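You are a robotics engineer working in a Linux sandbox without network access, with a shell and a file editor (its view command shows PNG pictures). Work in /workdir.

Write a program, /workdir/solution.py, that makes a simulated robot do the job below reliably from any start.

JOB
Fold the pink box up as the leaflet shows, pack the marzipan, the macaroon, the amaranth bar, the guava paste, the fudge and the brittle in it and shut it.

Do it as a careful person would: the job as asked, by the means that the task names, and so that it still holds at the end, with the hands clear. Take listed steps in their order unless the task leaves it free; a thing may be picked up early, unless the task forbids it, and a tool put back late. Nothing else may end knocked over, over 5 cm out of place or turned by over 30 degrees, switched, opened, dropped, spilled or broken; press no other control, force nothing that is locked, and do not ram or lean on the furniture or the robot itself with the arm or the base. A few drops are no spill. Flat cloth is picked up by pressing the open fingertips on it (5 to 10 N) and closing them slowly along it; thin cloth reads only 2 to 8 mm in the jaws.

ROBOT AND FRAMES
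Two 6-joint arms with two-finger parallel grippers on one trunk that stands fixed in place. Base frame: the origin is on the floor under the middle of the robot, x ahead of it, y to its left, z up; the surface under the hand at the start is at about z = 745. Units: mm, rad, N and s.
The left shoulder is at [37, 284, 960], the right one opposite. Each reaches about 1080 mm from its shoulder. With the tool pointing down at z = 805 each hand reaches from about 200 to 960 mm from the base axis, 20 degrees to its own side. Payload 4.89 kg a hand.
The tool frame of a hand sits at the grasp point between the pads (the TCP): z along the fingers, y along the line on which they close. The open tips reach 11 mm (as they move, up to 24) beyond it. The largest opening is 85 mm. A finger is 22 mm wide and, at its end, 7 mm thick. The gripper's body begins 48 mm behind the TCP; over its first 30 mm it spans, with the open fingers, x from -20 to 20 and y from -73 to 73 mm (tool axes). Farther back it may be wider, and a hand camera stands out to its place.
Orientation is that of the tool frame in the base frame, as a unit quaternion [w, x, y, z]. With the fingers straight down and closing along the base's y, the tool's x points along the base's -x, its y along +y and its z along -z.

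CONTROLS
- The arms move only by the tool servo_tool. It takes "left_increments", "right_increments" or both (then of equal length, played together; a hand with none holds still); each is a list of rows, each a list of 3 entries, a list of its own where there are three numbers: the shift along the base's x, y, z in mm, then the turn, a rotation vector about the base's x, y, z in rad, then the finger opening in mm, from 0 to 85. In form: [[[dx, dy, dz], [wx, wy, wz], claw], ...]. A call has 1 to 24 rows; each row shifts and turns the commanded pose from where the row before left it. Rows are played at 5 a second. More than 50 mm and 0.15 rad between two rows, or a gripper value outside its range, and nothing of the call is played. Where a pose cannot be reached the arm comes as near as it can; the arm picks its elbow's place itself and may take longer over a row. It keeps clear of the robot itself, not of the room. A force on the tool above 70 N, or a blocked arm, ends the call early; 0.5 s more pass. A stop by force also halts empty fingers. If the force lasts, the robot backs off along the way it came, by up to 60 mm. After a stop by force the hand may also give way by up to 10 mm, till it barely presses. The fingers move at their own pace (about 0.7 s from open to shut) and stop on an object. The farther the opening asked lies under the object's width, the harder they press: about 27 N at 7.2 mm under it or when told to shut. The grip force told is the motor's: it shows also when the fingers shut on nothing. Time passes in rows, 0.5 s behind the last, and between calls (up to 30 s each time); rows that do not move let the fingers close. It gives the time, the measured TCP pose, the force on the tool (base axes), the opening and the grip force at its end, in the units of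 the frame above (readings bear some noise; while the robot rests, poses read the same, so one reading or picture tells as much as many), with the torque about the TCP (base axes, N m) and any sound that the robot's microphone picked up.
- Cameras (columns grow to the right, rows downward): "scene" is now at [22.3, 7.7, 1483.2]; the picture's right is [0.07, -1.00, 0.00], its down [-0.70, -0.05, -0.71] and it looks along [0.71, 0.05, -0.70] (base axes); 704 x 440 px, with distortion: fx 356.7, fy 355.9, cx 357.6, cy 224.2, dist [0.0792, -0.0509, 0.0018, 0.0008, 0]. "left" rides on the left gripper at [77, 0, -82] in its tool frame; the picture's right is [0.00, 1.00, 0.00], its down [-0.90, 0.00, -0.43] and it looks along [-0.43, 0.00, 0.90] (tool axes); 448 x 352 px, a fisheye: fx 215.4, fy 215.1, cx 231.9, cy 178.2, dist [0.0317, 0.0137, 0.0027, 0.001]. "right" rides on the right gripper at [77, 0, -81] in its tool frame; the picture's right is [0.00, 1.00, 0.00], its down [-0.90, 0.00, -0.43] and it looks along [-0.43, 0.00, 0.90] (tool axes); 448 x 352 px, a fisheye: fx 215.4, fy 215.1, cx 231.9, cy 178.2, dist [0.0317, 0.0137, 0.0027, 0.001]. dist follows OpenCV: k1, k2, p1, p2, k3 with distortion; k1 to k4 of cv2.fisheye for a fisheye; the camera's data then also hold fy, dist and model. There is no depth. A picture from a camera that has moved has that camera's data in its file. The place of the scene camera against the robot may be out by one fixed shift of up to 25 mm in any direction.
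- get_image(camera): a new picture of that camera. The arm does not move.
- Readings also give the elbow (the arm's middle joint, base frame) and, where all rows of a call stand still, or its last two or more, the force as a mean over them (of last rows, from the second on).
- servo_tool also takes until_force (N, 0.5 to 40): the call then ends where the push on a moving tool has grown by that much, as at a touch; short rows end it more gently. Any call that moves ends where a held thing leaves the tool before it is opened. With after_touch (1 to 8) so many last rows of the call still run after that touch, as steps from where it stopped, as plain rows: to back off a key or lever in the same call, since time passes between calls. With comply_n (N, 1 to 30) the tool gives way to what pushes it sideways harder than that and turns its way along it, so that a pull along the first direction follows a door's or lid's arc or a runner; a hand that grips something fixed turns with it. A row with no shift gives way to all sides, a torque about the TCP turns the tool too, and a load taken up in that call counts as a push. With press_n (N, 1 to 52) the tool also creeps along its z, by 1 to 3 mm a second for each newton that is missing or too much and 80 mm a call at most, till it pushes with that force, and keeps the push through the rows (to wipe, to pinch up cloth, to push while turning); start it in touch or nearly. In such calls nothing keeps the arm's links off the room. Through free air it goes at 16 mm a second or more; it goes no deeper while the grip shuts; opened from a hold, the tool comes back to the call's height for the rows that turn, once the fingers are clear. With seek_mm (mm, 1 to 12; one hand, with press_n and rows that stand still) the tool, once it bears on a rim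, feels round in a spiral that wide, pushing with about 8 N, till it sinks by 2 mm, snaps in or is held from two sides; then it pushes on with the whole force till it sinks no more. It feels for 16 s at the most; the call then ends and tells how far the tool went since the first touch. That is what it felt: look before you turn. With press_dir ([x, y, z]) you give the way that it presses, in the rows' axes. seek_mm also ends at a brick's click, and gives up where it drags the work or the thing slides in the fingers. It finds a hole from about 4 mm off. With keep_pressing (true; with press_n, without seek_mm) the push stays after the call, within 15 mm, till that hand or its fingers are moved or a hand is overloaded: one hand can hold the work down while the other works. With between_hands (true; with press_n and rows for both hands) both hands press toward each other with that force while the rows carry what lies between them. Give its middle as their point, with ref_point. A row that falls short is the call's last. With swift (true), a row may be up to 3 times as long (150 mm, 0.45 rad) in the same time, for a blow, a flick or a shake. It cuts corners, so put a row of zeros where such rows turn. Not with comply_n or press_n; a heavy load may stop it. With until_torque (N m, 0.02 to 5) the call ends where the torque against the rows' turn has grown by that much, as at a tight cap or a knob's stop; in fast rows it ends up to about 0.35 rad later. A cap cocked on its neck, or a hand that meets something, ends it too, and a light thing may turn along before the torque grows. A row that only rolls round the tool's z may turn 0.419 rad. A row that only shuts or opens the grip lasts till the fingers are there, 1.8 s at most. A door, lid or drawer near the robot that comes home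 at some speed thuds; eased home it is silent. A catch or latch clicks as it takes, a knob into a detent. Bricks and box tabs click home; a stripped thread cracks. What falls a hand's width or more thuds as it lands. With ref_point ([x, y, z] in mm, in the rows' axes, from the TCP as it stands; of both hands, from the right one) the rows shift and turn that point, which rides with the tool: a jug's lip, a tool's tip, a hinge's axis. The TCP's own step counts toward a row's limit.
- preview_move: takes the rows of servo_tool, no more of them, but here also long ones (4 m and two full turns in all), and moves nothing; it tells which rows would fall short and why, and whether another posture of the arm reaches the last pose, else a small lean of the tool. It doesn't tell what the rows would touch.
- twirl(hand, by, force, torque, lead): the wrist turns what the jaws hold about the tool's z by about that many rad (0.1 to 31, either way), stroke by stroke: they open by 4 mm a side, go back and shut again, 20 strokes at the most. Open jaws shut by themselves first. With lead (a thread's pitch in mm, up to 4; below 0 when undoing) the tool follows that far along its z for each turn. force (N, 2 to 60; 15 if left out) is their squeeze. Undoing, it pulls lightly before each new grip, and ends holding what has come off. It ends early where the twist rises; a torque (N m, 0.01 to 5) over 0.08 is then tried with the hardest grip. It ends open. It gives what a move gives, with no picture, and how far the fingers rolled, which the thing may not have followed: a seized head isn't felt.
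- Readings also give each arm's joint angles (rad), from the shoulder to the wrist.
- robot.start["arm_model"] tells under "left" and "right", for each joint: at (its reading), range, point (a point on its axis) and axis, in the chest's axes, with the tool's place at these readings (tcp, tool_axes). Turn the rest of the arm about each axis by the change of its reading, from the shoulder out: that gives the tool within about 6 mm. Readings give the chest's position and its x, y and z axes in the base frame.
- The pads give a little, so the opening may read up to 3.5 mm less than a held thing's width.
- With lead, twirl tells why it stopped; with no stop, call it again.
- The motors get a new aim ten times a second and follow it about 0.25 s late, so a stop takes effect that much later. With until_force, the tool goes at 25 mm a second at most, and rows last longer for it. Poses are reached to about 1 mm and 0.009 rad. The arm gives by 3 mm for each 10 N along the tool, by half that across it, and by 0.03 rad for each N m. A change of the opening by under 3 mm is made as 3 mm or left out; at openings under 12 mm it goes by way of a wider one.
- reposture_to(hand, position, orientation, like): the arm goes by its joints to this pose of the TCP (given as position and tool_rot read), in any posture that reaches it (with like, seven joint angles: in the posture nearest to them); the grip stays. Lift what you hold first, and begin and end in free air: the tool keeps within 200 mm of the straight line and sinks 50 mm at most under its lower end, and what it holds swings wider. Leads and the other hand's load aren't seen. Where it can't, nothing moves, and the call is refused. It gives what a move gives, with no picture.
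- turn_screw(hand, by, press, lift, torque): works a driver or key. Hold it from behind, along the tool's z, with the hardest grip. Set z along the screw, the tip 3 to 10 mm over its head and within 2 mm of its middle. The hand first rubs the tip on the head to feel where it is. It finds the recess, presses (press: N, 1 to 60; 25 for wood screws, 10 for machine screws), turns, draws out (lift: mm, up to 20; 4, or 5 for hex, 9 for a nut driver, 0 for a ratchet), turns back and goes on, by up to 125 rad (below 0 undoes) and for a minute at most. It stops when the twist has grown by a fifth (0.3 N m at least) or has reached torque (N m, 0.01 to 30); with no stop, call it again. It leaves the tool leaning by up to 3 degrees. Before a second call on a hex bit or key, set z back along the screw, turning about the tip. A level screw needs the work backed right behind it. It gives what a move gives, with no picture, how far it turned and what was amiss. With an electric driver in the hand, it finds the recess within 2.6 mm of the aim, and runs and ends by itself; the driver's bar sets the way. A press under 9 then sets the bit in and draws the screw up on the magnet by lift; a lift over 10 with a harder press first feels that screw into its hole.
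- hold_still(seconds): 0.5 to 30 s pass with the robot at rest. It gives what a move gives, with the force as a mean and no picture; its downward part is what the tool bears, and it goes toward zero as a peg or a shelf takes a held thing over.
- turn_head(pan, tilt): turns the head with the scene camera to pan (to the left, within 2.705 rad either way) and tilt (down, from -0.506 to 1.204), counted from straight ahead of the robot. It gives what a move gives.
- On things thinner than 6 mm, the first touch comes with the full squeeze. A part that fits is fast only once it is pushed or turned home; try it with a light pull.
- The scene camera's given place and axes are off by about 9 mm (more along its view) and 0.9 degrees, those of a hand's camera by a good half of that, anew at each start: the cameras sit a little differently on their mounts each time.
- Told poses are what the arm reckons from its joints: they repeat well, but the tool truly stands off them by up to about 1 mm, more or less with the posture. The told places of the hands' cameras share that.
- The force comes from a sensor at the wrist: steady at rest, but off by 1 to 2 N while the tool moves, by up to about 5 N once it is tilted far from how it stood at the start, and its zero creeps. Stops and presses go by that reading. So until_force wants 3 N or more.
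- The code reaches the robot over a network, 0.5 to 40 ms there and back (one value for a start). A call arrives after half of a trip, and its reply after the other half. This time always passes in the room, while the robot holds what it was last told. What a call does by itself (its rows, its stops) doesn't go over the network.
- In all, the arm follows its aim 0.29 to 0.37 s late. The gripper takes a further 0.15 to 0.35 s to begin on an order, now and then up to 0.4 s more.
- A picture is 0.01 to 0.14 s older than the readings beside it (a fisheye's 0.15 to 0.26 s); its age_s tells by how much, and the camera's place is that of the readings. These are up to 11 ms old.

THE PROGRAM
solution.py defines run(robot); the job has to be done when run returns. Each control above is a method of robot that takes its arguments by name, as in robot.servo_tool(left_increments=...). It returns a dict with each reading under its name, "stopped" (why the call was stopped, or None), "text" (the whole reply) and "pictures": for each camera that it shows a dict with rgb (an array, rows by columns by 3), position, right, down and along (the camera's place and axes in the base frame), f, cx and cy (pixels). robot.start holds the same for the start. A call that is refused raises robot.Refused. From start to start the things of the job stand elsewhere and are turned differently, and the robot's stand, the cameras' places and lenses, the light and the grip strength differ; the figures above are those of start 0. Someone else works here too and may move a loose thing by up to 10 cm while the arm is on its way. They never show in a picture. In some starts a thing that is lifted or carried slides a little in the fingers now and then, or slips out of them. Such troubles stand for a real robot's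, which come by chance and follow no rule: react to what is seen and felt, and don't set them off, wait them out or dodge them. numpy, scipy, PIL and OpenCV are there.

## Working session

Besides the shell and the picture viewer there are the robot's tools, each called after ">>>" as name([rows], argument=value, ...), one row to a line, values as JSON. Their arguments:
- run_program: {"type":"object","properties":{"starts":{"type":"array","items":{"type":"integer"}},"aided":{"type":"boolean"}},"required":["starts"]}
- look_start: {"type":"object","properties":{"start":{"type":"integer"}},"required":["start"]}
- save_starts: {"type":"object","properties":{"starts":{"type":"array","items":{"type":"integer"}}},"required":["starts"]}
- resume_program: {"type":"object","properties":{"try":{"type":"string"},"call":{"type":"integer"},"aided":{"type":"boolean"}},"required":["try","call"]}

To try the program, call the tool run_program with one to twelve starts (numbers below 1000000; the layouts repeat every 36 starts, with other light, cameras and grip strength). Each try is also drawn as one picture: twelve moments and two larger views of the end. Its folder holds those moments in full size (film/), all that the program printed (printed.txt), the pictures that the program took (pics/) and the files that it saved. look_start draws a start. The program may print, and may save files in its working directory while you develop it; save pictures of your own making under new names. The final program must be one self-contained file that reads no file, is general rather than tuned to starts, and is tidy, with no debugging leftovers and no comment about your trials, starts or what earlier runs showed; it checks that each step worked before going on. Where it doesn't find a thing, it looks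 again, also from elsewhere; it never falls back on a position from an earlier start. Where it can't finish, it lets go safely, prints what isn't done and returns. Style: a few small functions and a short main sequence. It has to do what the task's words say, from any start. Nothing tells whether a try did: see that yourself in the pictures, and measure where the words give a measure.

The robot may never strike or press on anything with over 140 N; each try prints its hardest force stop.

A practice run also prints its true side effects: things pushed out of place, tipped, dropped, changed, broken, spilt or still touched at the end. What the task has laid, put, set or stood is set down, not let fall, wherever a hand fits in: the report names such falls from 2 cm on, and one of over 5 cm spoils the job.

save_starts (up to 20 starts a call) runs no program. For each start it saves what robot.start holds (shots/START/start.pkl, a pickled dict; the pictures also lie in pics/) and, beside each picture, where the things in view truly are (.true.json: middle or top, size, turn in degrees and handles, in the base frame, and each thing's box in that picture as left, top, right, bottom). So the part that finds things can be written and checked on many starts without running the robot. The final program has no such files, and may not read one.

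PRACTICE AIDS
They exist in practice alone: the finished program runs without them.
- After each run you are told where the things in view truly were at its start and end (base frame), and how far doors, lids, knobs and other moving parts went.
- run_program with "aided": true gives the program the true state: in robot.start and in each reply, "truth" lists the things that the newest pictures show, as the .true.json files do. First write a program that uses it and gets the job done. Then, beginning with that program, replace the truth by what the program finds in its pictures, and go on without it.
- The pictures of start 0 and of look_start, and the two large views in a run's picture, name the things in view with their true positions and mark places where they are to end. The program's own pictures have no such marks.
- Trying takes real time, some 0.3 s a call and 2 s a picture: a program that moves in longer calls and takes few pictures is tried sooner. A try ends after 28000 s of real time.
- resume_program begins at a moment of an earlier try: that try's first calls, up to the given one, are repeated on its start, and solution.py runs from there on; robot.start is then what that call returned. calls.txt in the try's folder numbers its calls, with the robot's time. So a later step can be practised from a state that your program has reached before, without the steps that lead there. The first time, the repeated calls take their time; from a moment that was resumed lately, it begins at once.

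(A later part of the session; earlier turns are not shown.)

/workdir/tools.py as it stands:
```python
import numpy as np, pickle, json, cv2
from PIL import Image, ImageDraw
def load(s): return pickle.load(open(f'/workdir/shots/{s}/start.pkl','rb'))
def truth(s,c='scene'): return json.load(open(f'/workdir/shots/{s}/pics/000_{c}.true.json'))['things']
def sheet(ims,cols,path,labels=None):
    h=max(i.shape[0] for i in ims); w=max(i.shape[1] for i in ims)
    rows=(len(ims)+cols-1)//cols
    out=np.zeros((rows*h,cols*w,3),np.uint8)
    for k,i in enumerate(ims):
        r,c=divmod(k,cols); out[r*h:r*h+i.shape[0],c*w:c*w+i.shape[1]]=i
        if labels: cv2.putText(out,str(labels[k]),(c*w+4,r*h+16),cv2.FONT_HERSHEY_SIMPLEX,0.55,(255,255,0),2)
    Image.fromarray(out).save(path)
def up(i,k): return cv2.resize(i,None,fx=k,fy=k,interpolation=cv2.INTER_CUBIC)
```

View /workdir/view/a.png

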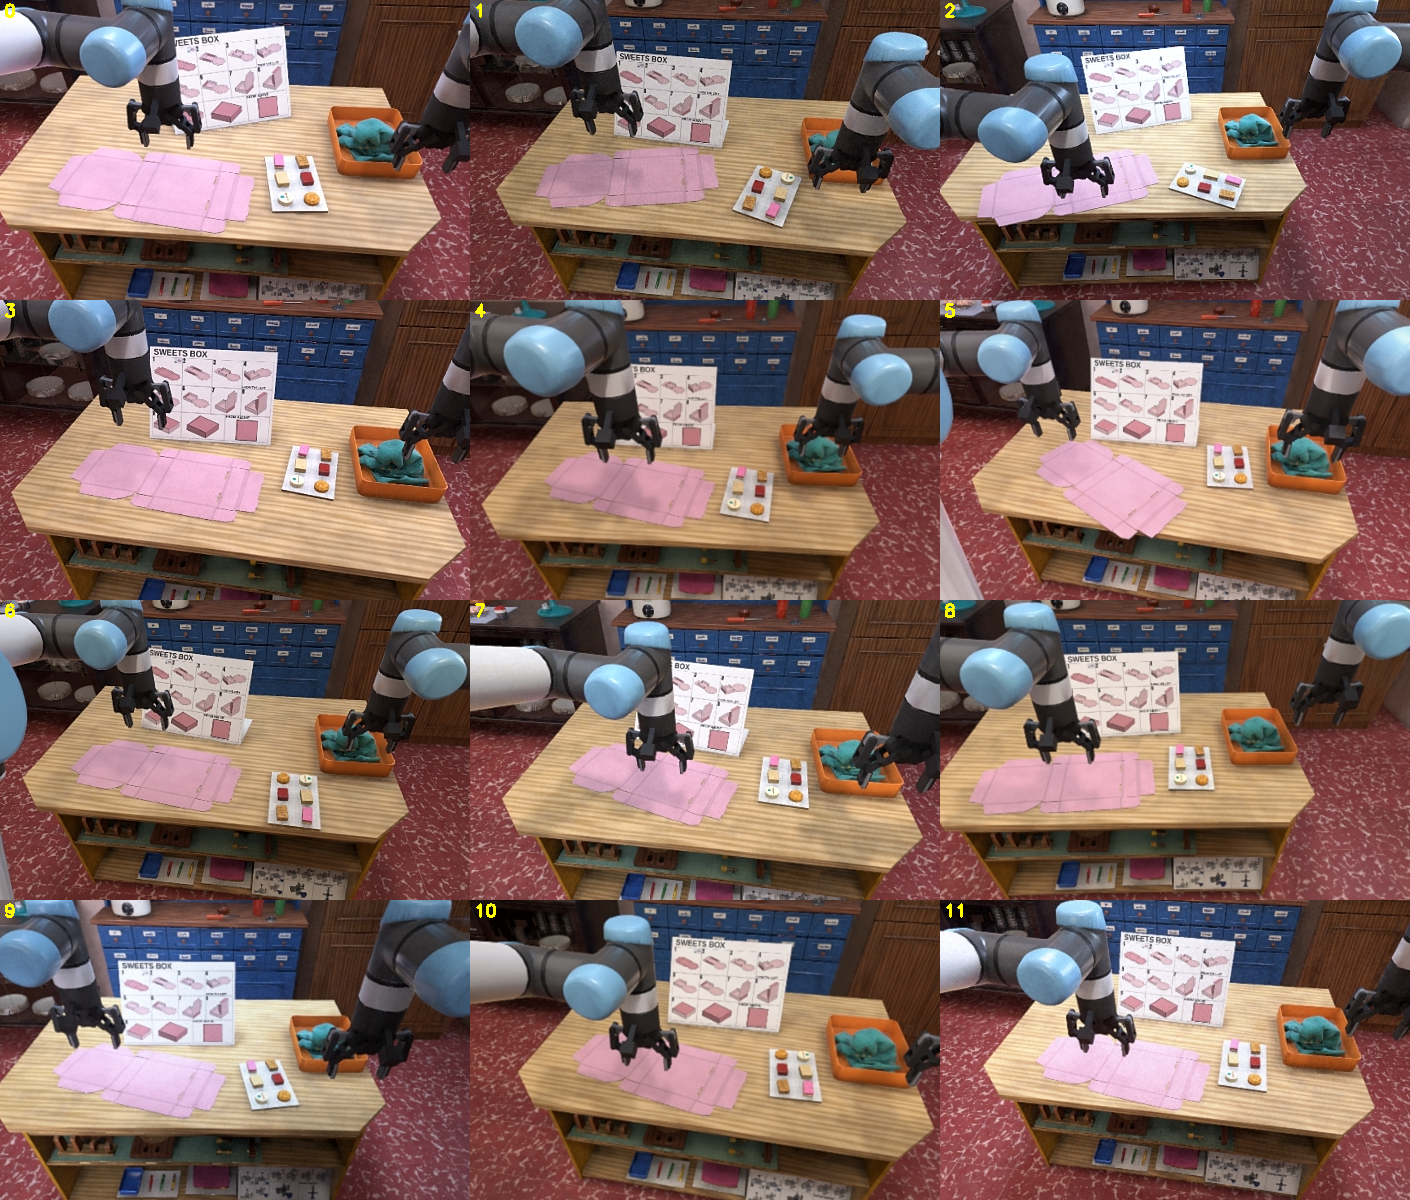

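View /workdir/view/b.png

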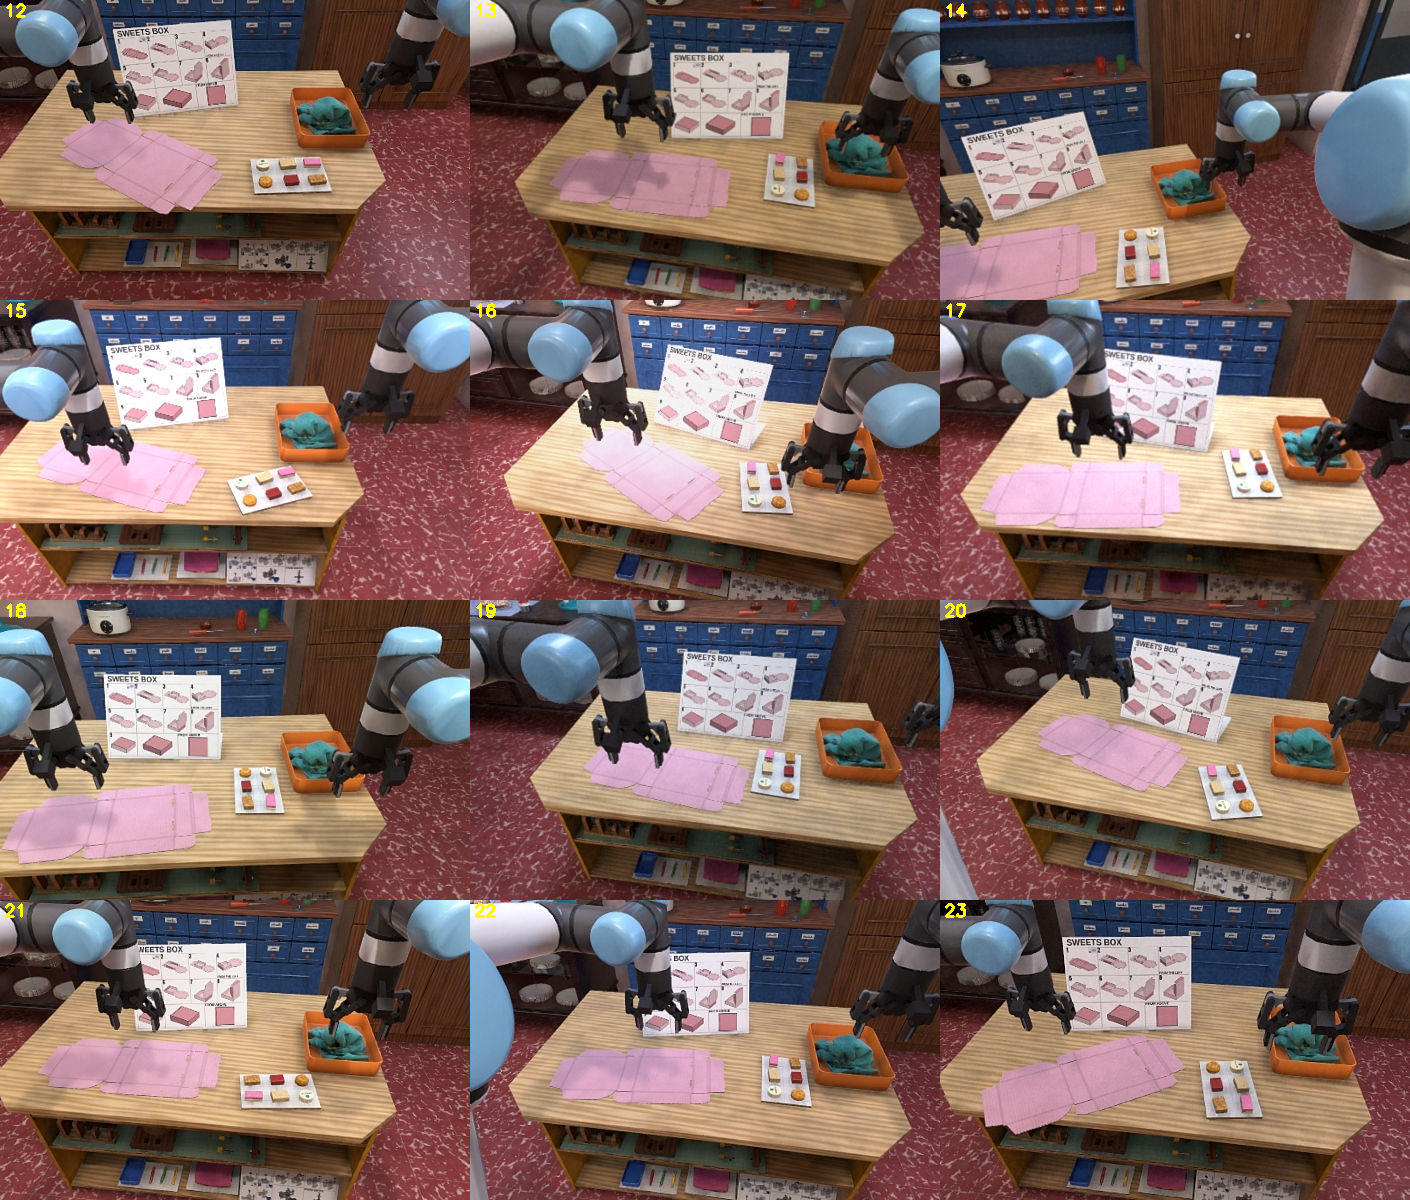

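View /workdir/view/c.png

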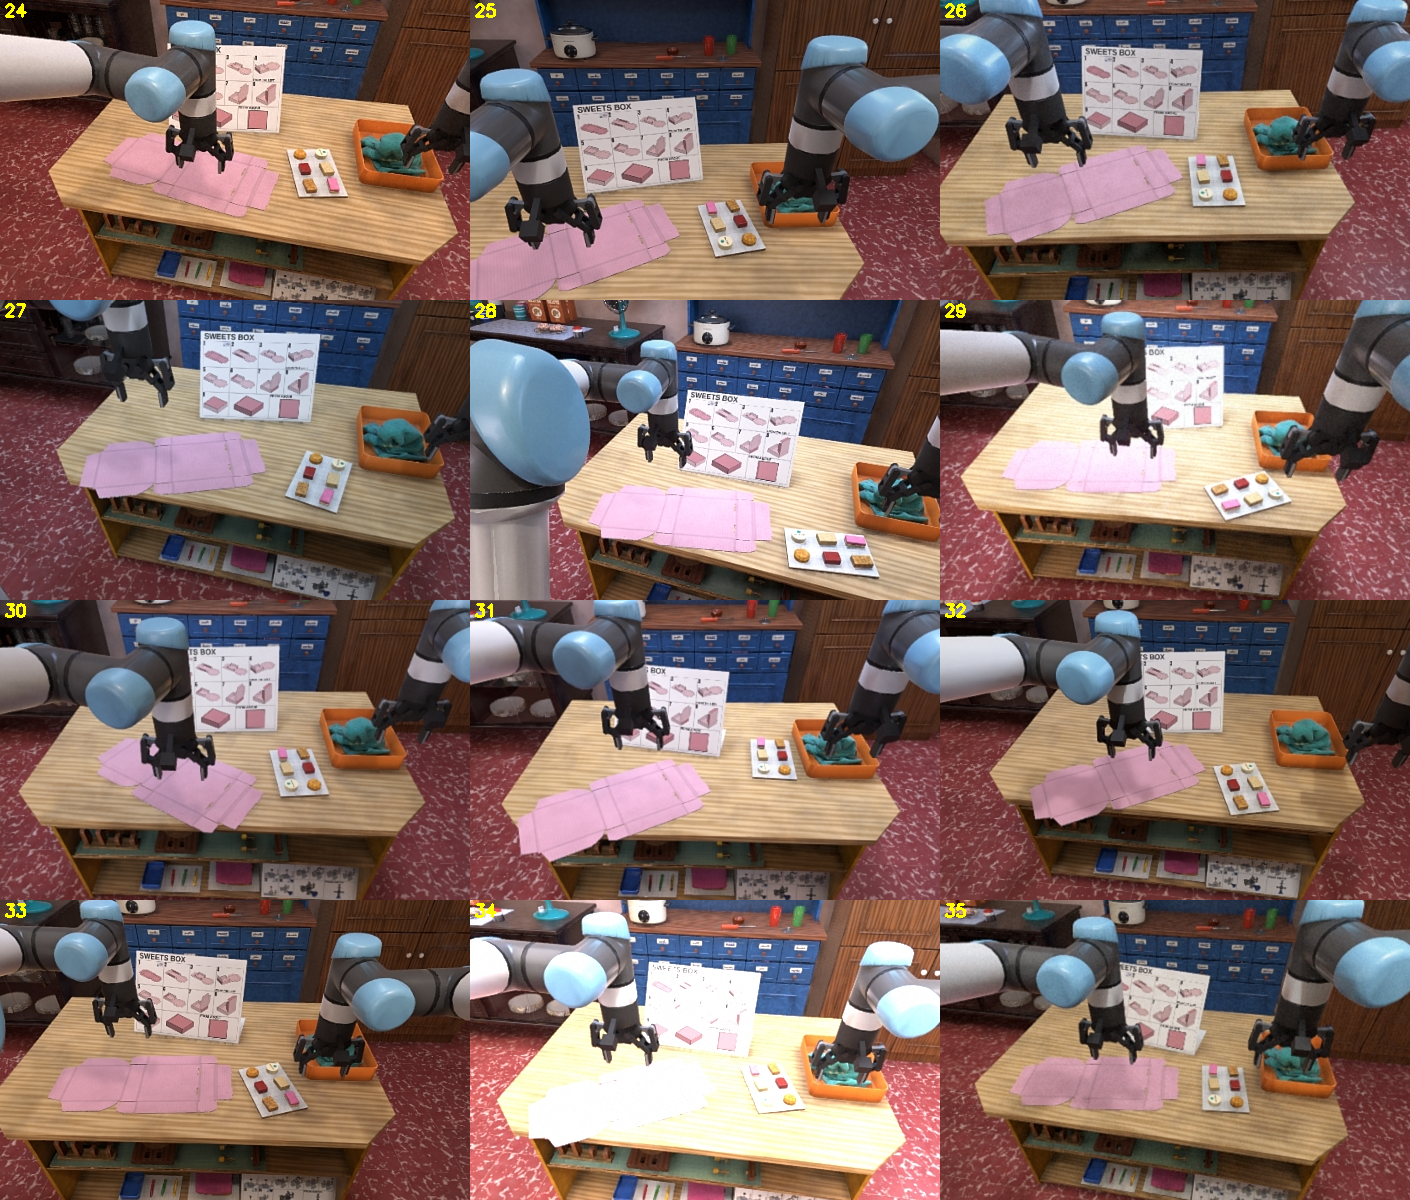

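```bash
cd /workdir; python3 -c "
from tools import *
names={}
for s in range(36):
  for c in ['scene','left','right']:
    for t in truth(s,c):
        names.setdefault(t['name'],[]).append((s,t))
for n,v in names.items(): print(n,len(v),v[0])
"; python3 -c "import numpy,scipy,cv2,PIL;print(numpy.__version__,scipy.__version__,cv2.__version__)"; python3 -c "import matplotlib"; python3 -c "import mujoco"; which gcc g++
```

```text
pink box 108 (0, {'name': 'pink box', 'centre': [745.0, 204.0, 746.0], 'size': [183.0, 193.0, 3.0], 'yaw': -7.0, 'tilt': 0, 'foot_top_z': [745.0, 748.0], 'box': [266, 203, 350, 258]})
marzipan 108 (0, {'name': 'marzipan', 'centre': [713.0, -93.0, 762.0], 'size': [43.0, 43.0, 17.0], 'yaw': 10.0, 'tilt': 0, 'foot_top_z': [754.0, 771.0], 'box': [407, 231, 423, 247]})
pink box inside 108 (0, {'name': 'pink box inside', 'top': [746.0, 206.0, 748.0], 'size': [156.0, 156.0], 'yaw': -7.0})
macaroon 108 (0, {'name': 'macaroon', 'centre': [720.0, -164.0, 764.0], 'size': [43.0, 43.0, 20.0], 'yaw': 3.0, 'tilt': 0, 'foot_top_z': [754.0, 774.0], 'box': [433, 232, 450, 246]})
amaranth bar 108 (0, {'name': 'amaranth bar', 'centre': [791.0, -85.0, 763.0], 'size': [50.0, 34.0, 18.0], 'yaw': 12.0, 'tilt': 0, 'foot_top_z': [754.0, 772.0], 'box': [404, 211, 420, 227]})
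guava paste 108 (0, {'name': 'guava paste', 'centre': [798.0, -157.0, 763.0], 'size': [42.0, 32.0, 19.0], 'yaw': 10.0, 'tilt': 0, 'foot_top_z': [754.0, 773.0], 'box': [430, 212, 445, 226]})
fudge 108 (0, {'name': 'fudge', 'centre': [868.0, -77.0, 763.0], 'size': [52.0, 28.0, 19.0], 'yaw': 3.0, 'tilt': 0, 'foot_top_z': [754.0, 773.0], 'box': [403, 194, 414, 210]})
brittle 108 (0, {'name': 'brittle', 'centre': [875.0, -149.0, 762.0], 'size': [50.0, 32.0, 17.0], 'yaw': 12.0, 'tilt': 0, 'foot_top_z': [754.0, 771.0], 'box': [425, 194, 440, 209]})
pink box left side 108 (0, {'name': 'pink box left side', 'centre': [630.0, 218.0, 746.0], 'moves': 'turns', 'axis': [0.12, 0.99, 0.0], 'pivot': [655.0, 215.0, 746.0], 'now': 0.0, 'shut_open': [90.0, 0.0], 'box': [261, 246, 335, 272]})
pink box left front ear 102 (0, {'name': 'pink box left front ear', 'centre': [615.0, 96.0, 746.0], 'handles': [[623.0, 72.0, 746.0]], 'moves': 'turns', 'axis': [-0.99, 0.12, 0.0], 'pivot': [618.0, 125.0, 746.0], 'now': -0.0, 'shut_open': [90.0, 0.0], 'box': [330, 257, 356, 274]})
pink box front wall 90 (0, {'name': 'pink box front wall', 'centre': [731.0, 83.0, 746.0], 'moves': 'turns', 'axis': [-0.99, 0.12, 0.0], 'pivot': [734.0, 108.0, 746.0], 'now': -0.0, 'shut_open': [90.0, 0.0], 'box': [336, 211, 367, 261]})
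pink box left back ear 105 (0, {'name': 'pink box left back ear', 'centre': [644.0, 338.0, 746.0], 'handles': [[657.0, 358.0, 746.0]], 'moves': 'turns', 'axis': [0.99, -0.12, 0.0], 'pivot': [640.0, 310.0, 746.0], 'now': 0.0, 'shut_open': [90.0, 0.0], 'box': [243, 244, 267, 260]})
pink box wall top 60 (0, {'name': 'pink box wall top', 'centre': [728.0, 55.0, 746.0], 'moves': 'turns', 'axis': [-0.99, 0.12, 0.0], 'pivot': [728.0, 58.0, 746.0], 'now': -0.0, 'shut_open': [90.0, 0.0], 'box': [354, 215, 369, 260]})
pink box inner wall 60 (0, {'name': 'pink box inner wall', 'centre': [724.0, 27.0, 746.0], 'handles': [[722.0, 11.0, 746.0]], 'moves': 'turns', 'axis': [-0.99, 0.12, 0.0], 'pivot': [727.0, 52.0, 746.0], 'now': 0.0, 'shut_open': [90.0, 0.0], 'box': [357, 215, 384, 261]})
pink box back wall 96 (0, {'name': 'pink box back wall', 'centre': [760.0, 325.0, 746.0], 'moves': 'turns', 'axis': [0.99, -0.12, 0.0], 'pivot': [757.0, 300.0, 746.0], 'now': -0.0, 'shut_open': [90.0, 0.0], 'box': [249, 201, 289, 246]})
pink box right side 9 (0, {'name': 'pink box right side', 'centre': [861.0, 190.0, 746.0], 'moves': 'turns', 'axis': [-0.12, -0.99, 0.0], 'pivot': [836.0, 193.0, 746.0], 'now': 0.0, 'shut_open': [90.0, 0.0], 'box': [290, 193, 353, 211]})
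sweets board 57 (1, {'name': 'sweets board', 'centre': [762.0, -120.0, 749.0], 'size': [150.0, 230.0, 9.0], 'yaw': 70.0, 'tilt': 0, 'foot_top_z': [745.0, 754.0], 'box': [392, 205, 462, 268]})
pink box left lid wing 66 (1, {'name': 'pink box left lid wing', 'centre': [669.0, 468.0, 746.0], 'handles': [[652.0, 476.0, 746.0]], 'moves': 'turns', 'axis': [-0.19, 0.98, 0.0], 'pivot': [688.0, 468.0, 746.0], 'now': 0.0, 'shut_open': [90.0, 0.0], 'box': [209, 234, 266, 248]})
pink box lid 36 (1, {'name': 'pink box lid', 'centre': [774.0, 485.0, 746.0], 'moves': 'turns', 'axis': [0.98, 0.19, 0.0], 'pivot': [792.0, 395.0, 746.0], 'now': 0.0, 'shut_open': [90.0, 0.0], 'box': [207, 200, 274, 239]})
teal t-shirt 21 (3, {'name': 'teal t-shirt', 'centre': [976.0, -362.0, 781.0], 'corners': [[1011.0, -262.0, 751.0], [877.0, -433.0, 753.0], [926.0, -463.0, 753.0], [1094.0, -315.0, 757.0]], 'top_z': 860.0, 'own_corners': [[981.0, -441.0, 750.0], [972.0, -369.0, 750.0], [1074.0, -313.0, 750.0], [899.0, -417.0, 750.0]], 'lies_open': 0.21, 'neck': [999.0, -278.0, 754.0], 'box': [488, 179, 559, 227]})
washing tray 12 (4, {'name': 'washing tray', 'centre': [985.0, -365.0, 775.0], 'size': [295.0, 225.0, 60.0], 'yaw': 0.0, 'tilt': 0, 'foot_top_z': [745.0, 805.0], 'box': [439, 164, 522, 227]})
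pink box right back ear 12 (5, {'name': 'pink box right back ear', 'centre': [890.0, 361.0, 746.0], 'handles': [[896.0, 382.0, 746.0]], 'moves': 'turns', 'axis': [0.88, -0.47, 0.0], 'pivot': [877.0, 336.0, 746.0], 'now': 0.0, 'shut_open': [90.0, 0.0], 'box': [303, 195, 322, 205]})
pink box right front ear 6 (7, {'name': 'pink box right front ear', 'centre': [901.0, 70.0, 746.0], 'handles': [[890.0, 50.0, 746.0]], 'moves': 'turns', 'axis': [-0.96, 0.28, 0.0], 'pivot': [910.0, 98.0, 746.0], 'now': -0.0, 'shut_open': [90.0, 0.0], 'box': [369, 207, 389, 219]})
pink box right lid wing 6 (23, {'name': 'pink box right lid wing', 'centre': [752.0, 537.0, 746.0], 'handles': [[758.0, 555.0, 746.0]], 'moves': 'turns', 'axis': [0.54, -0.84, 0.0], 'pivot': [737.0, 524.0, 746.0], 'now': 0.0, 'shut_open': [90.0, 0.0], 'box': [189, 203, 248, 223]})
pink box lid flap 6 (23, {'name': 'pink box lid flap', 'centre': [604.0, 571.0, 746.0], 'handles': [[597.0, 583.0, 746.0]], 'moves': 'turns', 'axis': [0.84, 0.54, 0.0], 'pivot': [615.0, 554.0, 746.0], 'now': 0.0, 'shut_open': [90.0, 0.0], 'box': [171, 224, 194, 267]})
2.3.5 1.16.1 4.12.0Traceback (most recent call last):
  File "<string>", line 1, in <module>
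    import matplotlib
ModuleNotFoundError: No module named 'matplotlib'
which: no gcc in (/usr/local/sbin:/usr/local/bin:/usr/sbin:/usr/bin:/sbin:/bin)
which: no g++ in (/usr/local/sbin:/usr/local/bin:/usr/sbin:/usr/bin:/sbin:/bin)
```

```bash
cd /workdir; cat >> tools.py <<'E'
def rays(p,uv):
    uv=np.asarray(uv,float).reshape(-1,1,2)
    K=np.array([[p['f'],0,p['cx']],[0,p['fy'],p['cy']],[0,0,1.]])
    d=np.array(p['dist'],float)
    n=(cv2.fisheye.undistortPoints(uv,K,d) if p['model']=='fisheye' else cv2.undistortPoints(uv,K,d)).reshape(-1,2)
    R=np.array([p['right'],p['down'],p['along']])
    return np.c_[n,np.ones(len(n))]@R
def onplane(p,uv,z):
    r=rays(p,uv); o=np.array(p['position'])
    return o+r*((z-o[2])/r[:,2])[:,None]
def project(p,X):
    X=np.asarray(X,float); sh=X.shape[:-1]
    R=np.array([p['right'],p['down'],p['along']])
    c=(X.reshape(-1,3)-np.array(p['position']))@R.T
    d=p['dist']
    if p['model']=='fisheye':
        r=np.hypot(c[:,0],c[:,1])+1e-9; th=np.arctan2(r,c[:,2]); t2=th*th
        td=th*(1+t2*(d[0]+t2*(d[1]+t2*(d[2]+t2*d[3]))))
        x,y=c[:,0]/r*td,c[:,1]/r*td
    else:
        z=np.maximum(c[:,2],1e-3)
        a,b=c[:,0]/z,c[:,1]/z; r2=np.minimum(a*a+b*b,2.5)
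        k=1+r2*(d[0]+r2*(d[1]+r2*d[4]))
        x=a*k+2*d[2]*a*b+d[3]*(r2+2*a*a); y=b*k+d[2]*(r2+2*b*b)+2*d[3]*a*b
    return np.c_[p['f']*x+p['cx'],p['fy']*y+p['cy']].reshape(*sh,2)
def ortho(p,o,ex,ey,w,h,s=1.0):
    """picture of plane o + u ex + v ey, s px per mm"""
    u,v=np.meshgrid(np.arange(int(w*s))/s,np.arange(int(h*s))/s)
    X=np.array(o)+u[...,None]*np.array(ex)+v[...,None]*np.array(ey)
    uv=project(p,X).astype(np.float32)
    return cv2.remap(p['rgb'],uv[...,0],uv[...,1],cv2.INTER_CUBIC)
def loadpic(path):
    p=json.load(open(path.replace('.png','.json'))); p['rgb']=np.array(Image.open(path).convert('RGB')); return p
E
python3 -c "
from tools import *
p=load(3)['pictures']['scene']
print(onplane(p,[[150+130,440-300+40],[271+130,444-300+40]],745))
print(rays(p,[[150+130,347-300+40],[271+130,351-300+40]]),p['position'])
Image.fromarray(up(p['rgb'][70:200,260:420],8)).save('view/a.png')
"
```

```text
[[1000.83134247  444.24179149  745.        ]
 [1043.09506688   25.87430181  745.        ]]
[[ 0.94589545  0.36390984 -0.40077228]
 [ 0.99039781  0.03480956 -0.40840937]] [  23.5   17.2 1486.7]
```

View /workdir/view/a.png

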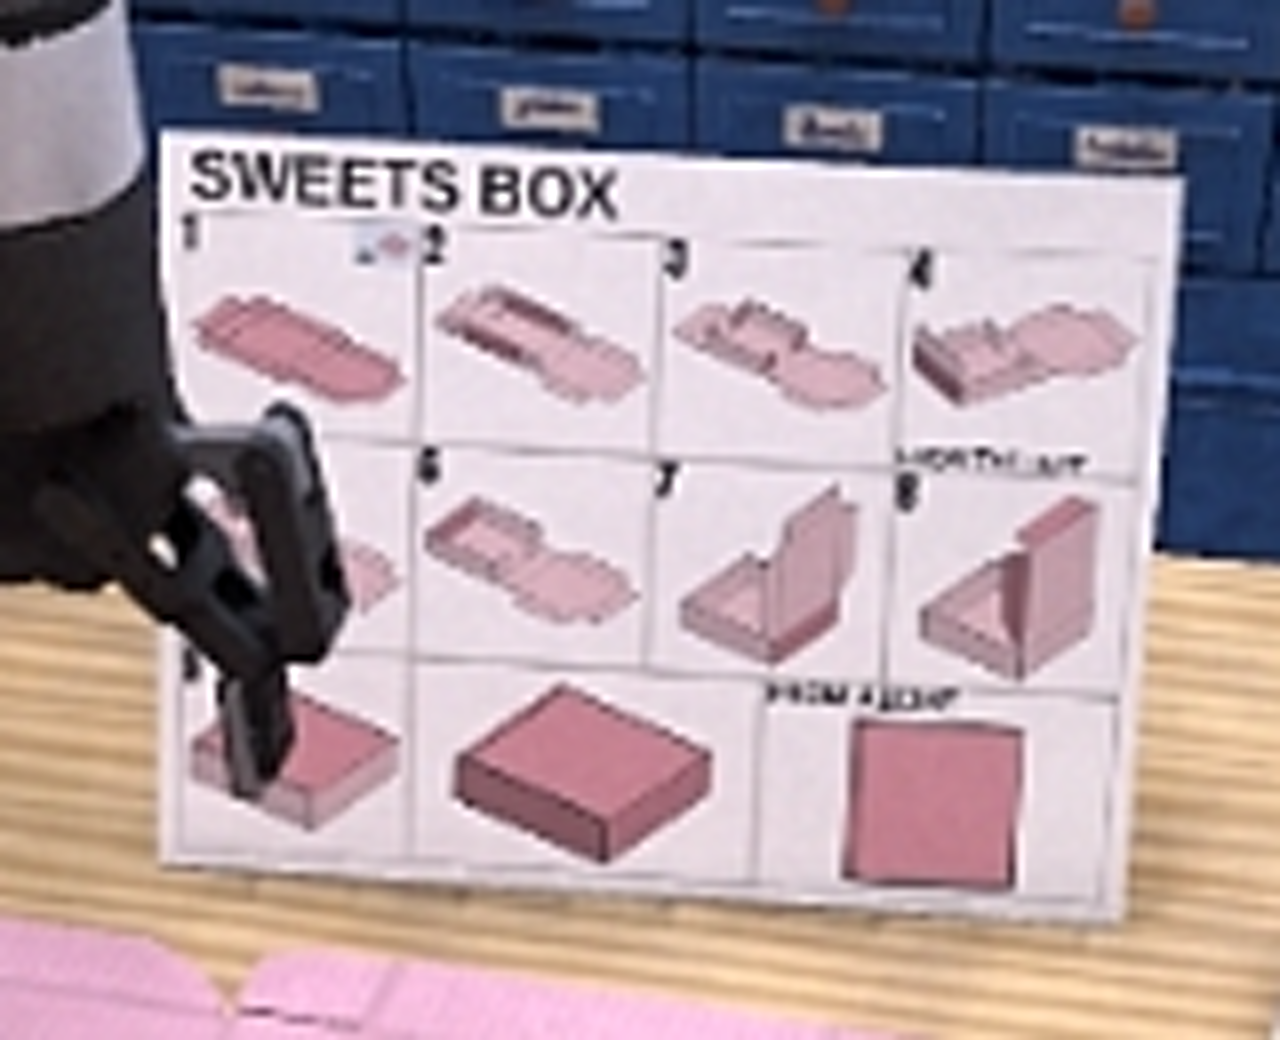

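```bash
cd /workdir; cat > lib0.py <<'E'
import numpy as np, cv2
from scipy.spatial.transform import Rotation as Rot
def quat2R(q): return Rot.from_quat([q[1],q[2],q[3],q[0]]).as_matrix()
def R2quat(R):
    x,y,z,w=Rot.from_matrix(R).as_quat(); return [w,x,y,z]
def rx(a): return Rot.from_euler('x',a,degrees=True).as_matrix()
def ry(a): return Rot.from_euler('y',a,degrees=True).as_matrix()
def rz(a): return Rot.from_euler('z',a,degrees=True).as_matrix()
DOWN=np.diag([-1.,1,-1])
class Bot:
    def __init__(s,robot):
        s.r=robot; s.last=robot.start; s.claw={h:min(85.,robot.start[h+'_finger_gap']) for h in('left','right')}
    def pose(s,h): return np.array(s.last[h+'_position'],float),quat2R(s.last[h+'_tool_rot'])
    def rows(s,h,way,step=45.,turn=0.14):
        p,R=s.pose(h); c=s.claw[h]; out=[]
        for w in way:
            p2=np.array(w[0],float) if w[0] is not None else p; R2=w[1] if w[1] is not None else R
            c=w[2] if len(w)>2 and w[2] is not None else c
            rv=Rot.from_matrix(R2@R.T).as_rotvec()
            n=max(1,int(np.ceil(max(np.linalg.norm(p2-p)/step,np.linalg.norm(rv)/turn))))
            out+=[[((p2-p)/n).tolist(),(rv/n).tolist(),float(c)]]*n
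            p,R=p2,R2
        s.claw[h]=c
        return out
    def go(s,h,*way,step=45.,turn=0.14,**kw):
        rows=s.rows(h,way,step,turn)
        for i in range(0,len(rows),24):
            s.last=s.r.servo_tool(**{h+'_increments':rows[i:i+24]},**kw)
            if s.last['stopped']: print('stopped',s.last['stopped']); break
        return s.last
    def pic(s,c):
        return s.r.get_image(camera=c)['pictures'][c]
E
cat lib0.py > solution.py; cat >> solution.py <<'E'
def run(robot):
    b=Bot(robot)
    print(robot.start['truth'])
    r=b.go('left',([700,230,1000],DOWN))
    print(r['text']); print(r.keys(), r['pictures'].keys())
    r=robot.get_image(camera='left'); print(r['text']); print(r.keys())
    for y in (340,230,120):
      for z in (1000,900):
        r=b.go('left',([930+(z-900)*0.3,y,z],ry(-50)@DOWN)); print(r['left_position'],r['left_tool_rot'])
        b.pic('left')
    b.go('left',([750,230,950],DOWN))
    for y in (60,230,400,520):
        r=b.go('left',([780,y,880],ry(15)@DOWN)); print(r['left_position'],r['left_tool_rot'])
        b.pic('left')
    b.go('left',([750,230,950],DOWN,0))
    b.pic('left'); b.pic('scene')
E
```

```text
(no output)
```

>>> run_program(starts=[3], aided=true)

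```text
start 3: the program ran to its end; ended at 22 s after 26 calls; force stops 0; side effects: none; picture: runs/003_start3/film.png
truly, at the start (base frame, mm): pink box middle [824.0, 229.0, 746.0], turned -5.0 degrees; marzipan middle [856.0, -78.0, 762.0], turned -3.0 degrees; pink box inside top [824.0, 231.0, 748.0], turned -5.0 degrees; macaroon middle [846.0, -150.0, 764.0], turned -10.0 degrees; amaranth bar middle [933.0, -88.0, 763.0], turned -1.0 degrees; guava paste middle [924.0, -160.0, 763.0], turned -3.0 degrees; fudge middle [1010.0, -98.0, 763.0], turned -10.0 degrees; brittle middle [1001.0, -169.0, 762.0], turned -1.0 degrees; pink box left side middle [707.0, 238.0, 746.0], turned to 0.0 degrees (shut 90.0, open 0.0); pink box left back ear middle [717.0, 359.0, 746.0], turned to 0.0 degrees (shut 90.0, open 0.0); pink box left front ear middle [698.0, 116.0, 746.0], turned to -0.0 degrees (shut 90.0, open 0.0); pink box back wall middle [833.0, 350.0, 746.0], turned to -0.0 degrees (shut 90.0, open 0.0); pink box left lid wing middle [736.0, 478.0, 746.0], turned to 0.0 degrees (shut 90.0, open 0.0); teal t-shirt middle [976.0, -362.0, 781.0], its own corners (two of the hem, then the upper outer ends) [[981.0, -441.0, 750.0], [972.0, -369.0, 750.0], [1074.0, -313.0, 750.0], [899.0, -417.0, 750.0]], the middle of its top edge [999.0, -278.0, 754.0], 21% lying open; pink box front wall middle [814.0, 108.0, 746.0], turned to -0.0 degrees (shut 90.0, open 0.0); pink box lid middle [842.0, 466.0, 746.0], turned to 0.0 degrees (shut 90.0, open 0.0)
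truly, at the end (base frame, mm): pink box middle [824.0, 229.0, 746.0], turned -5.0 degrees; marzipan middle [856.0, -78.0, 762.0], turned -3.0 degrees; pink box inside top [824.0, 231.0, 748.0], turned -5.0 degrees; macaroon middle [846.0, -150.0, 764.0], turned -10.0 degrees; amaranth bar middle [933.0, -88.0, 763.0], turned -1.0 degrees; guava paste middle [924.0, -160.0, 763.0], turned -3.0 degrees; fudge middle [1010.0, -98.0, 763.0], turned -10.0 degrees; brittle middle [1001.0, -169.0, 762.0], turned -1.0 degrees; pink box left side middle [707.0, 238.0, 746.0], turned to 0.0 degrees (shut 90.0, open 0.0); pink box left front ear middle [698.0, 116.0, 746.0], turned to -0.0 degrees (shut 90.0, open 0.0); pink box left back ear middle [717.0, 359.0, 746.0], turned to 0.0 degrees (shut 90.0, open 0.0); pink box front wall middle [814.0, 108.0, 746.0], turned to -0.0 degrees (shut 90.0, open 0.0); pink box back wall middle [833.0, 350.0, 746.0], turned to -0.0 degrees (shut 90.0, open 0.0); pink box wall top middle [812.0, 79.0, 746.0], turned to -0.0 degrees (shut 90.0, open 0.0); pink box inner wall middle [809.0, 51.0, 746.0], turned to 0.0 degrees (shut 90.0, open 0.0); pink box right side middle [940.0, 220.0, 746.0], turned to 0.0 degrees (shut 90.0, open 0.0)
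truly, parts that move: pink box left side turns from 90 (shut) to 0 (open) degrees: 0 at the start, 0 to 0 on the way, 0 at the end; pink box left back ear turns from 90 (shut) to 0 (open) degrees: 0 at the start, 0 to 0 on the way, 0 at the end; pink box left front ear turns from 90 (shut) to 0 (open) degrees: -0 at the start, -0 to -0 on the way, -0 at the end; pink box back wall turns from 90 (shut) to 0 (open) degrees: -0 at the start, -0 to -0 on the way, -0 at the end; pink box left lid wing turns from 90 (shut) to 0 (open) degrees: 0 at the start, 0 to 0 on the way, 0 at the end; pink box front wall turns from 90 (shut) to 0 (open) degrees: -0 at the start, -0 to -0 on the way, -0 at the end; pink box lid turns from 90 (shut) to 0 (open) degrees: 0 at the start, 0 to 0 on the way, 0 at the end; pink box wall top turns from 90 (shut) to 0 (open) degrees: -0 at the start, -0 to -0 on the way, -0 at the end
976.0, -362.0, 781.0], 'corners': [[1011.0, -262.0, 751.0], [877.0, -433.0, 753.0], [926.0, -463.0, 753.0], [1094.0, -315.0, 757.0]], 'top_z': 860.0, 'own_corners': [[981.0, -441.0, 750.0], [972.0, -369.0, 750.0], [1074.0, -313.0, 750.0], [899.0, -417.0, 750.0]], 'lies_open': 0.21, 'neck': [999.0, -278.0, 754.0]}, {'name': 'pink box front wall', 'centre': [814.0, 108.0, 746.0], 'moves': 'turns', 'axis': [-1.0, 0.08, 0.0], 'pivot': [816.0, 133.0, 746.0], 'now': -0.0, 'shut_open': [90.0, 0.0]}, {'name': 'pink box lid', 'centre': [842.0, 466.0, 746.0], 'moves': 'turns', 'axis': [1.0, -0.08, 0.0], 'pivot': [835.0, 375.0, 746.0], 'now': 0.0, 'shut_open': [90.0, 0.0]}]
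t: 1.3
left_position: [699.7, 229.8, 1000.3]
left_tool_rot: [-0.001, 0.0, 1.0, 0.001]
left_force: [-0.1, 0.0, 0.4]
left_moment: [-0.03, 0.0, 0.01]
left_finger_gap: 85.3
left_finger_force: 0.0
left_joint angles: [0.087, 0.428, 0.0, 1.412, 1.838, 1.573, 0.087]
left_elbow: [235.0, 398.1, 1347.1]
right_position: [672.6, -312.3, 1027.0]
right_tool_rot: [0.0, -0.001, 1.0, -0.002]
right_force: [-0.4, -0.1, 0.2]
right_moment: [0.02, -0.07, 0.0]
right_finger_gap: 85.3
right_finger_force: 0.0
right_joint angles: [-0.042, 0.305, 0.0, 1.515, 1.819, 1.576, -0.042]
right_elbow: [188.0, -418.0, 1365.0]
left joints allow a turn about the tool's z of: [3.142, -2.967]
chest position: [-0.0, -0.1, 959.9]
chest axes: [[1.0, -0.0001, 0.0], [0.0001, 1.0, 0.0], [0.0, 0.0, 1.0]]
head pan, tilt: [0.155, 0.745]
dict_keys(['stopped', 'text', 't', 'left_position', 'left_tool_rot', 'left_force', 'left_moment', 'left_finger_gap', 'left_finger_force', 'left_joint angles', 'left_elbow', 'right_position', 'right_tool_rot', 'right_force', 'right_moment', 'right_finger_gap', 'right_finger_force', 'right_joint angles', 'right_elbow', "left joints allow a turn about the tool's z of", 'chest position', 'chest axes', 'head pan, tilt', 'truth', 'pictures']) dict_keys([])
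taken
dict_keys(['stopped', 'text', 'taken', 'truth', 'pictures'])
[960.1, 340.0, 999.9] [0.421, 0.001, 0.907, 0.0]
[930.3, 340.2, 900.5] [0.426, 0.0, 0.904, -0.004]
[960.0, 230.1, 999.8] [0.419, -0.003, 0.908, 0.002]
[930.4, 230.4, 900.2] [0.424, 0.001, 0.906, 0.001]
[959.9, 119.7, 999.6] [0.423, 0.001, 0.906, 0.002]
[929.9, 120.0, 900.4] [0.424, 0.0, 0.906, -0.004]
[780.1, 59.6, 879.6] [-0.134, -0.002, 0.991, 0.002]
[780.2, 229.4, 880.1] [-0.131, 0.002, 0.991, 0.001]
[779.8, 399.6, 880.0] [-0.13, 0.002, 0.991, -0.001]
[780.0, 520.8, 880.0] [-0.13, -0.002, 0.991, 0.0]
```

```bash
cd /workdir; ls -R runs/003_start3 | head -80; cat runs/003_start3/calls.txt | head -30; python3 -c "
from tools import *
import glob
f=sorted(glob.glob('runs/003_start3/pics/*left.png'));print(f)
sheet([np.array(Image.open(x).convert('RGB')) for x in f],4,'view/a.png',[x[-12:] for x in f])"
```

```text
runs/003_start3:
calls.txt
film
film.png
pics
printed.txt
solution.py

runs/003_start3/film:
00_0s.png
01_0s.png
02_6s.png
03_6s.png
04_12s.png
05_12s.png
06_18s.png
07_18s.png
08_22s.png
09_22s.png
10_22s.png
11_22s.png

runs/003_start3/pics:
000_left.json
000_left.png
000_right.json
000_right.png
000_scene.json
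000_scene.png
002_left.json
002_left.png
004_left.json
004_left.png
006_left.json
006_left.png
009_left.json
009_left.png
011_left.json
011_left.png
013_left.json
013_left.png
015_left.json
015_left.png
019_left.json
019_left.png
021_left.json
021_left.png
024_left.json
024_left.png
026_left.json
026_left.png
028_left.json
028_left.png
029_scene.json
029_scene.png
1 1.3 s servo_tool
2 1.3 s get_image
3 3.5 s servo_tool
4 3.5 s get_image
5 4.7 s servo_tool
6 4.8 s get_image
7 6.2 s servo_tool
8 6.2 s get_image
9 7.5 s servo_tool
10 7.5 s get_image
11 8.9 s servo_tool
12 8.9 s get_image
13 10.2 s servo_tool
14 10.2 s get_image
15 12.3 s servo_tool
16 14.1 s servo_tool
17 14.1 s get_image
18 16.4 s servo_tool
19 16.4 s get_image
20 17.9 s servo_tool
21 17.9 s get_image
22 19.1 s servo_tool
23 19.1 s get_image
24 22.0 s servo_tool
25 22.1 s get_image
26 22.1 s get_image
['runs/003_start3/pics/000_left.png', 'runs/003_start3/pics/002_left.png', 'runs/003_start3/pics/004_left.png', 'runs/003_start3/pics/006_left.png', 'runs/003_start3/pics/009_left.png', 'runs/003_start3/pics/011_left.png', 'runs/003_start3/pics/013_left.png', 'runs/003_start3/pics/015_left.png', 'runs/003_start3/pics/019_left.png', 'runs/003_start3/pics/021_left.png', 'runs/003_start3/pics/024_left.png', 'runs/003_start3/pics/026_left.png', 'runs/003_start3/pics/028_left.png']
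```

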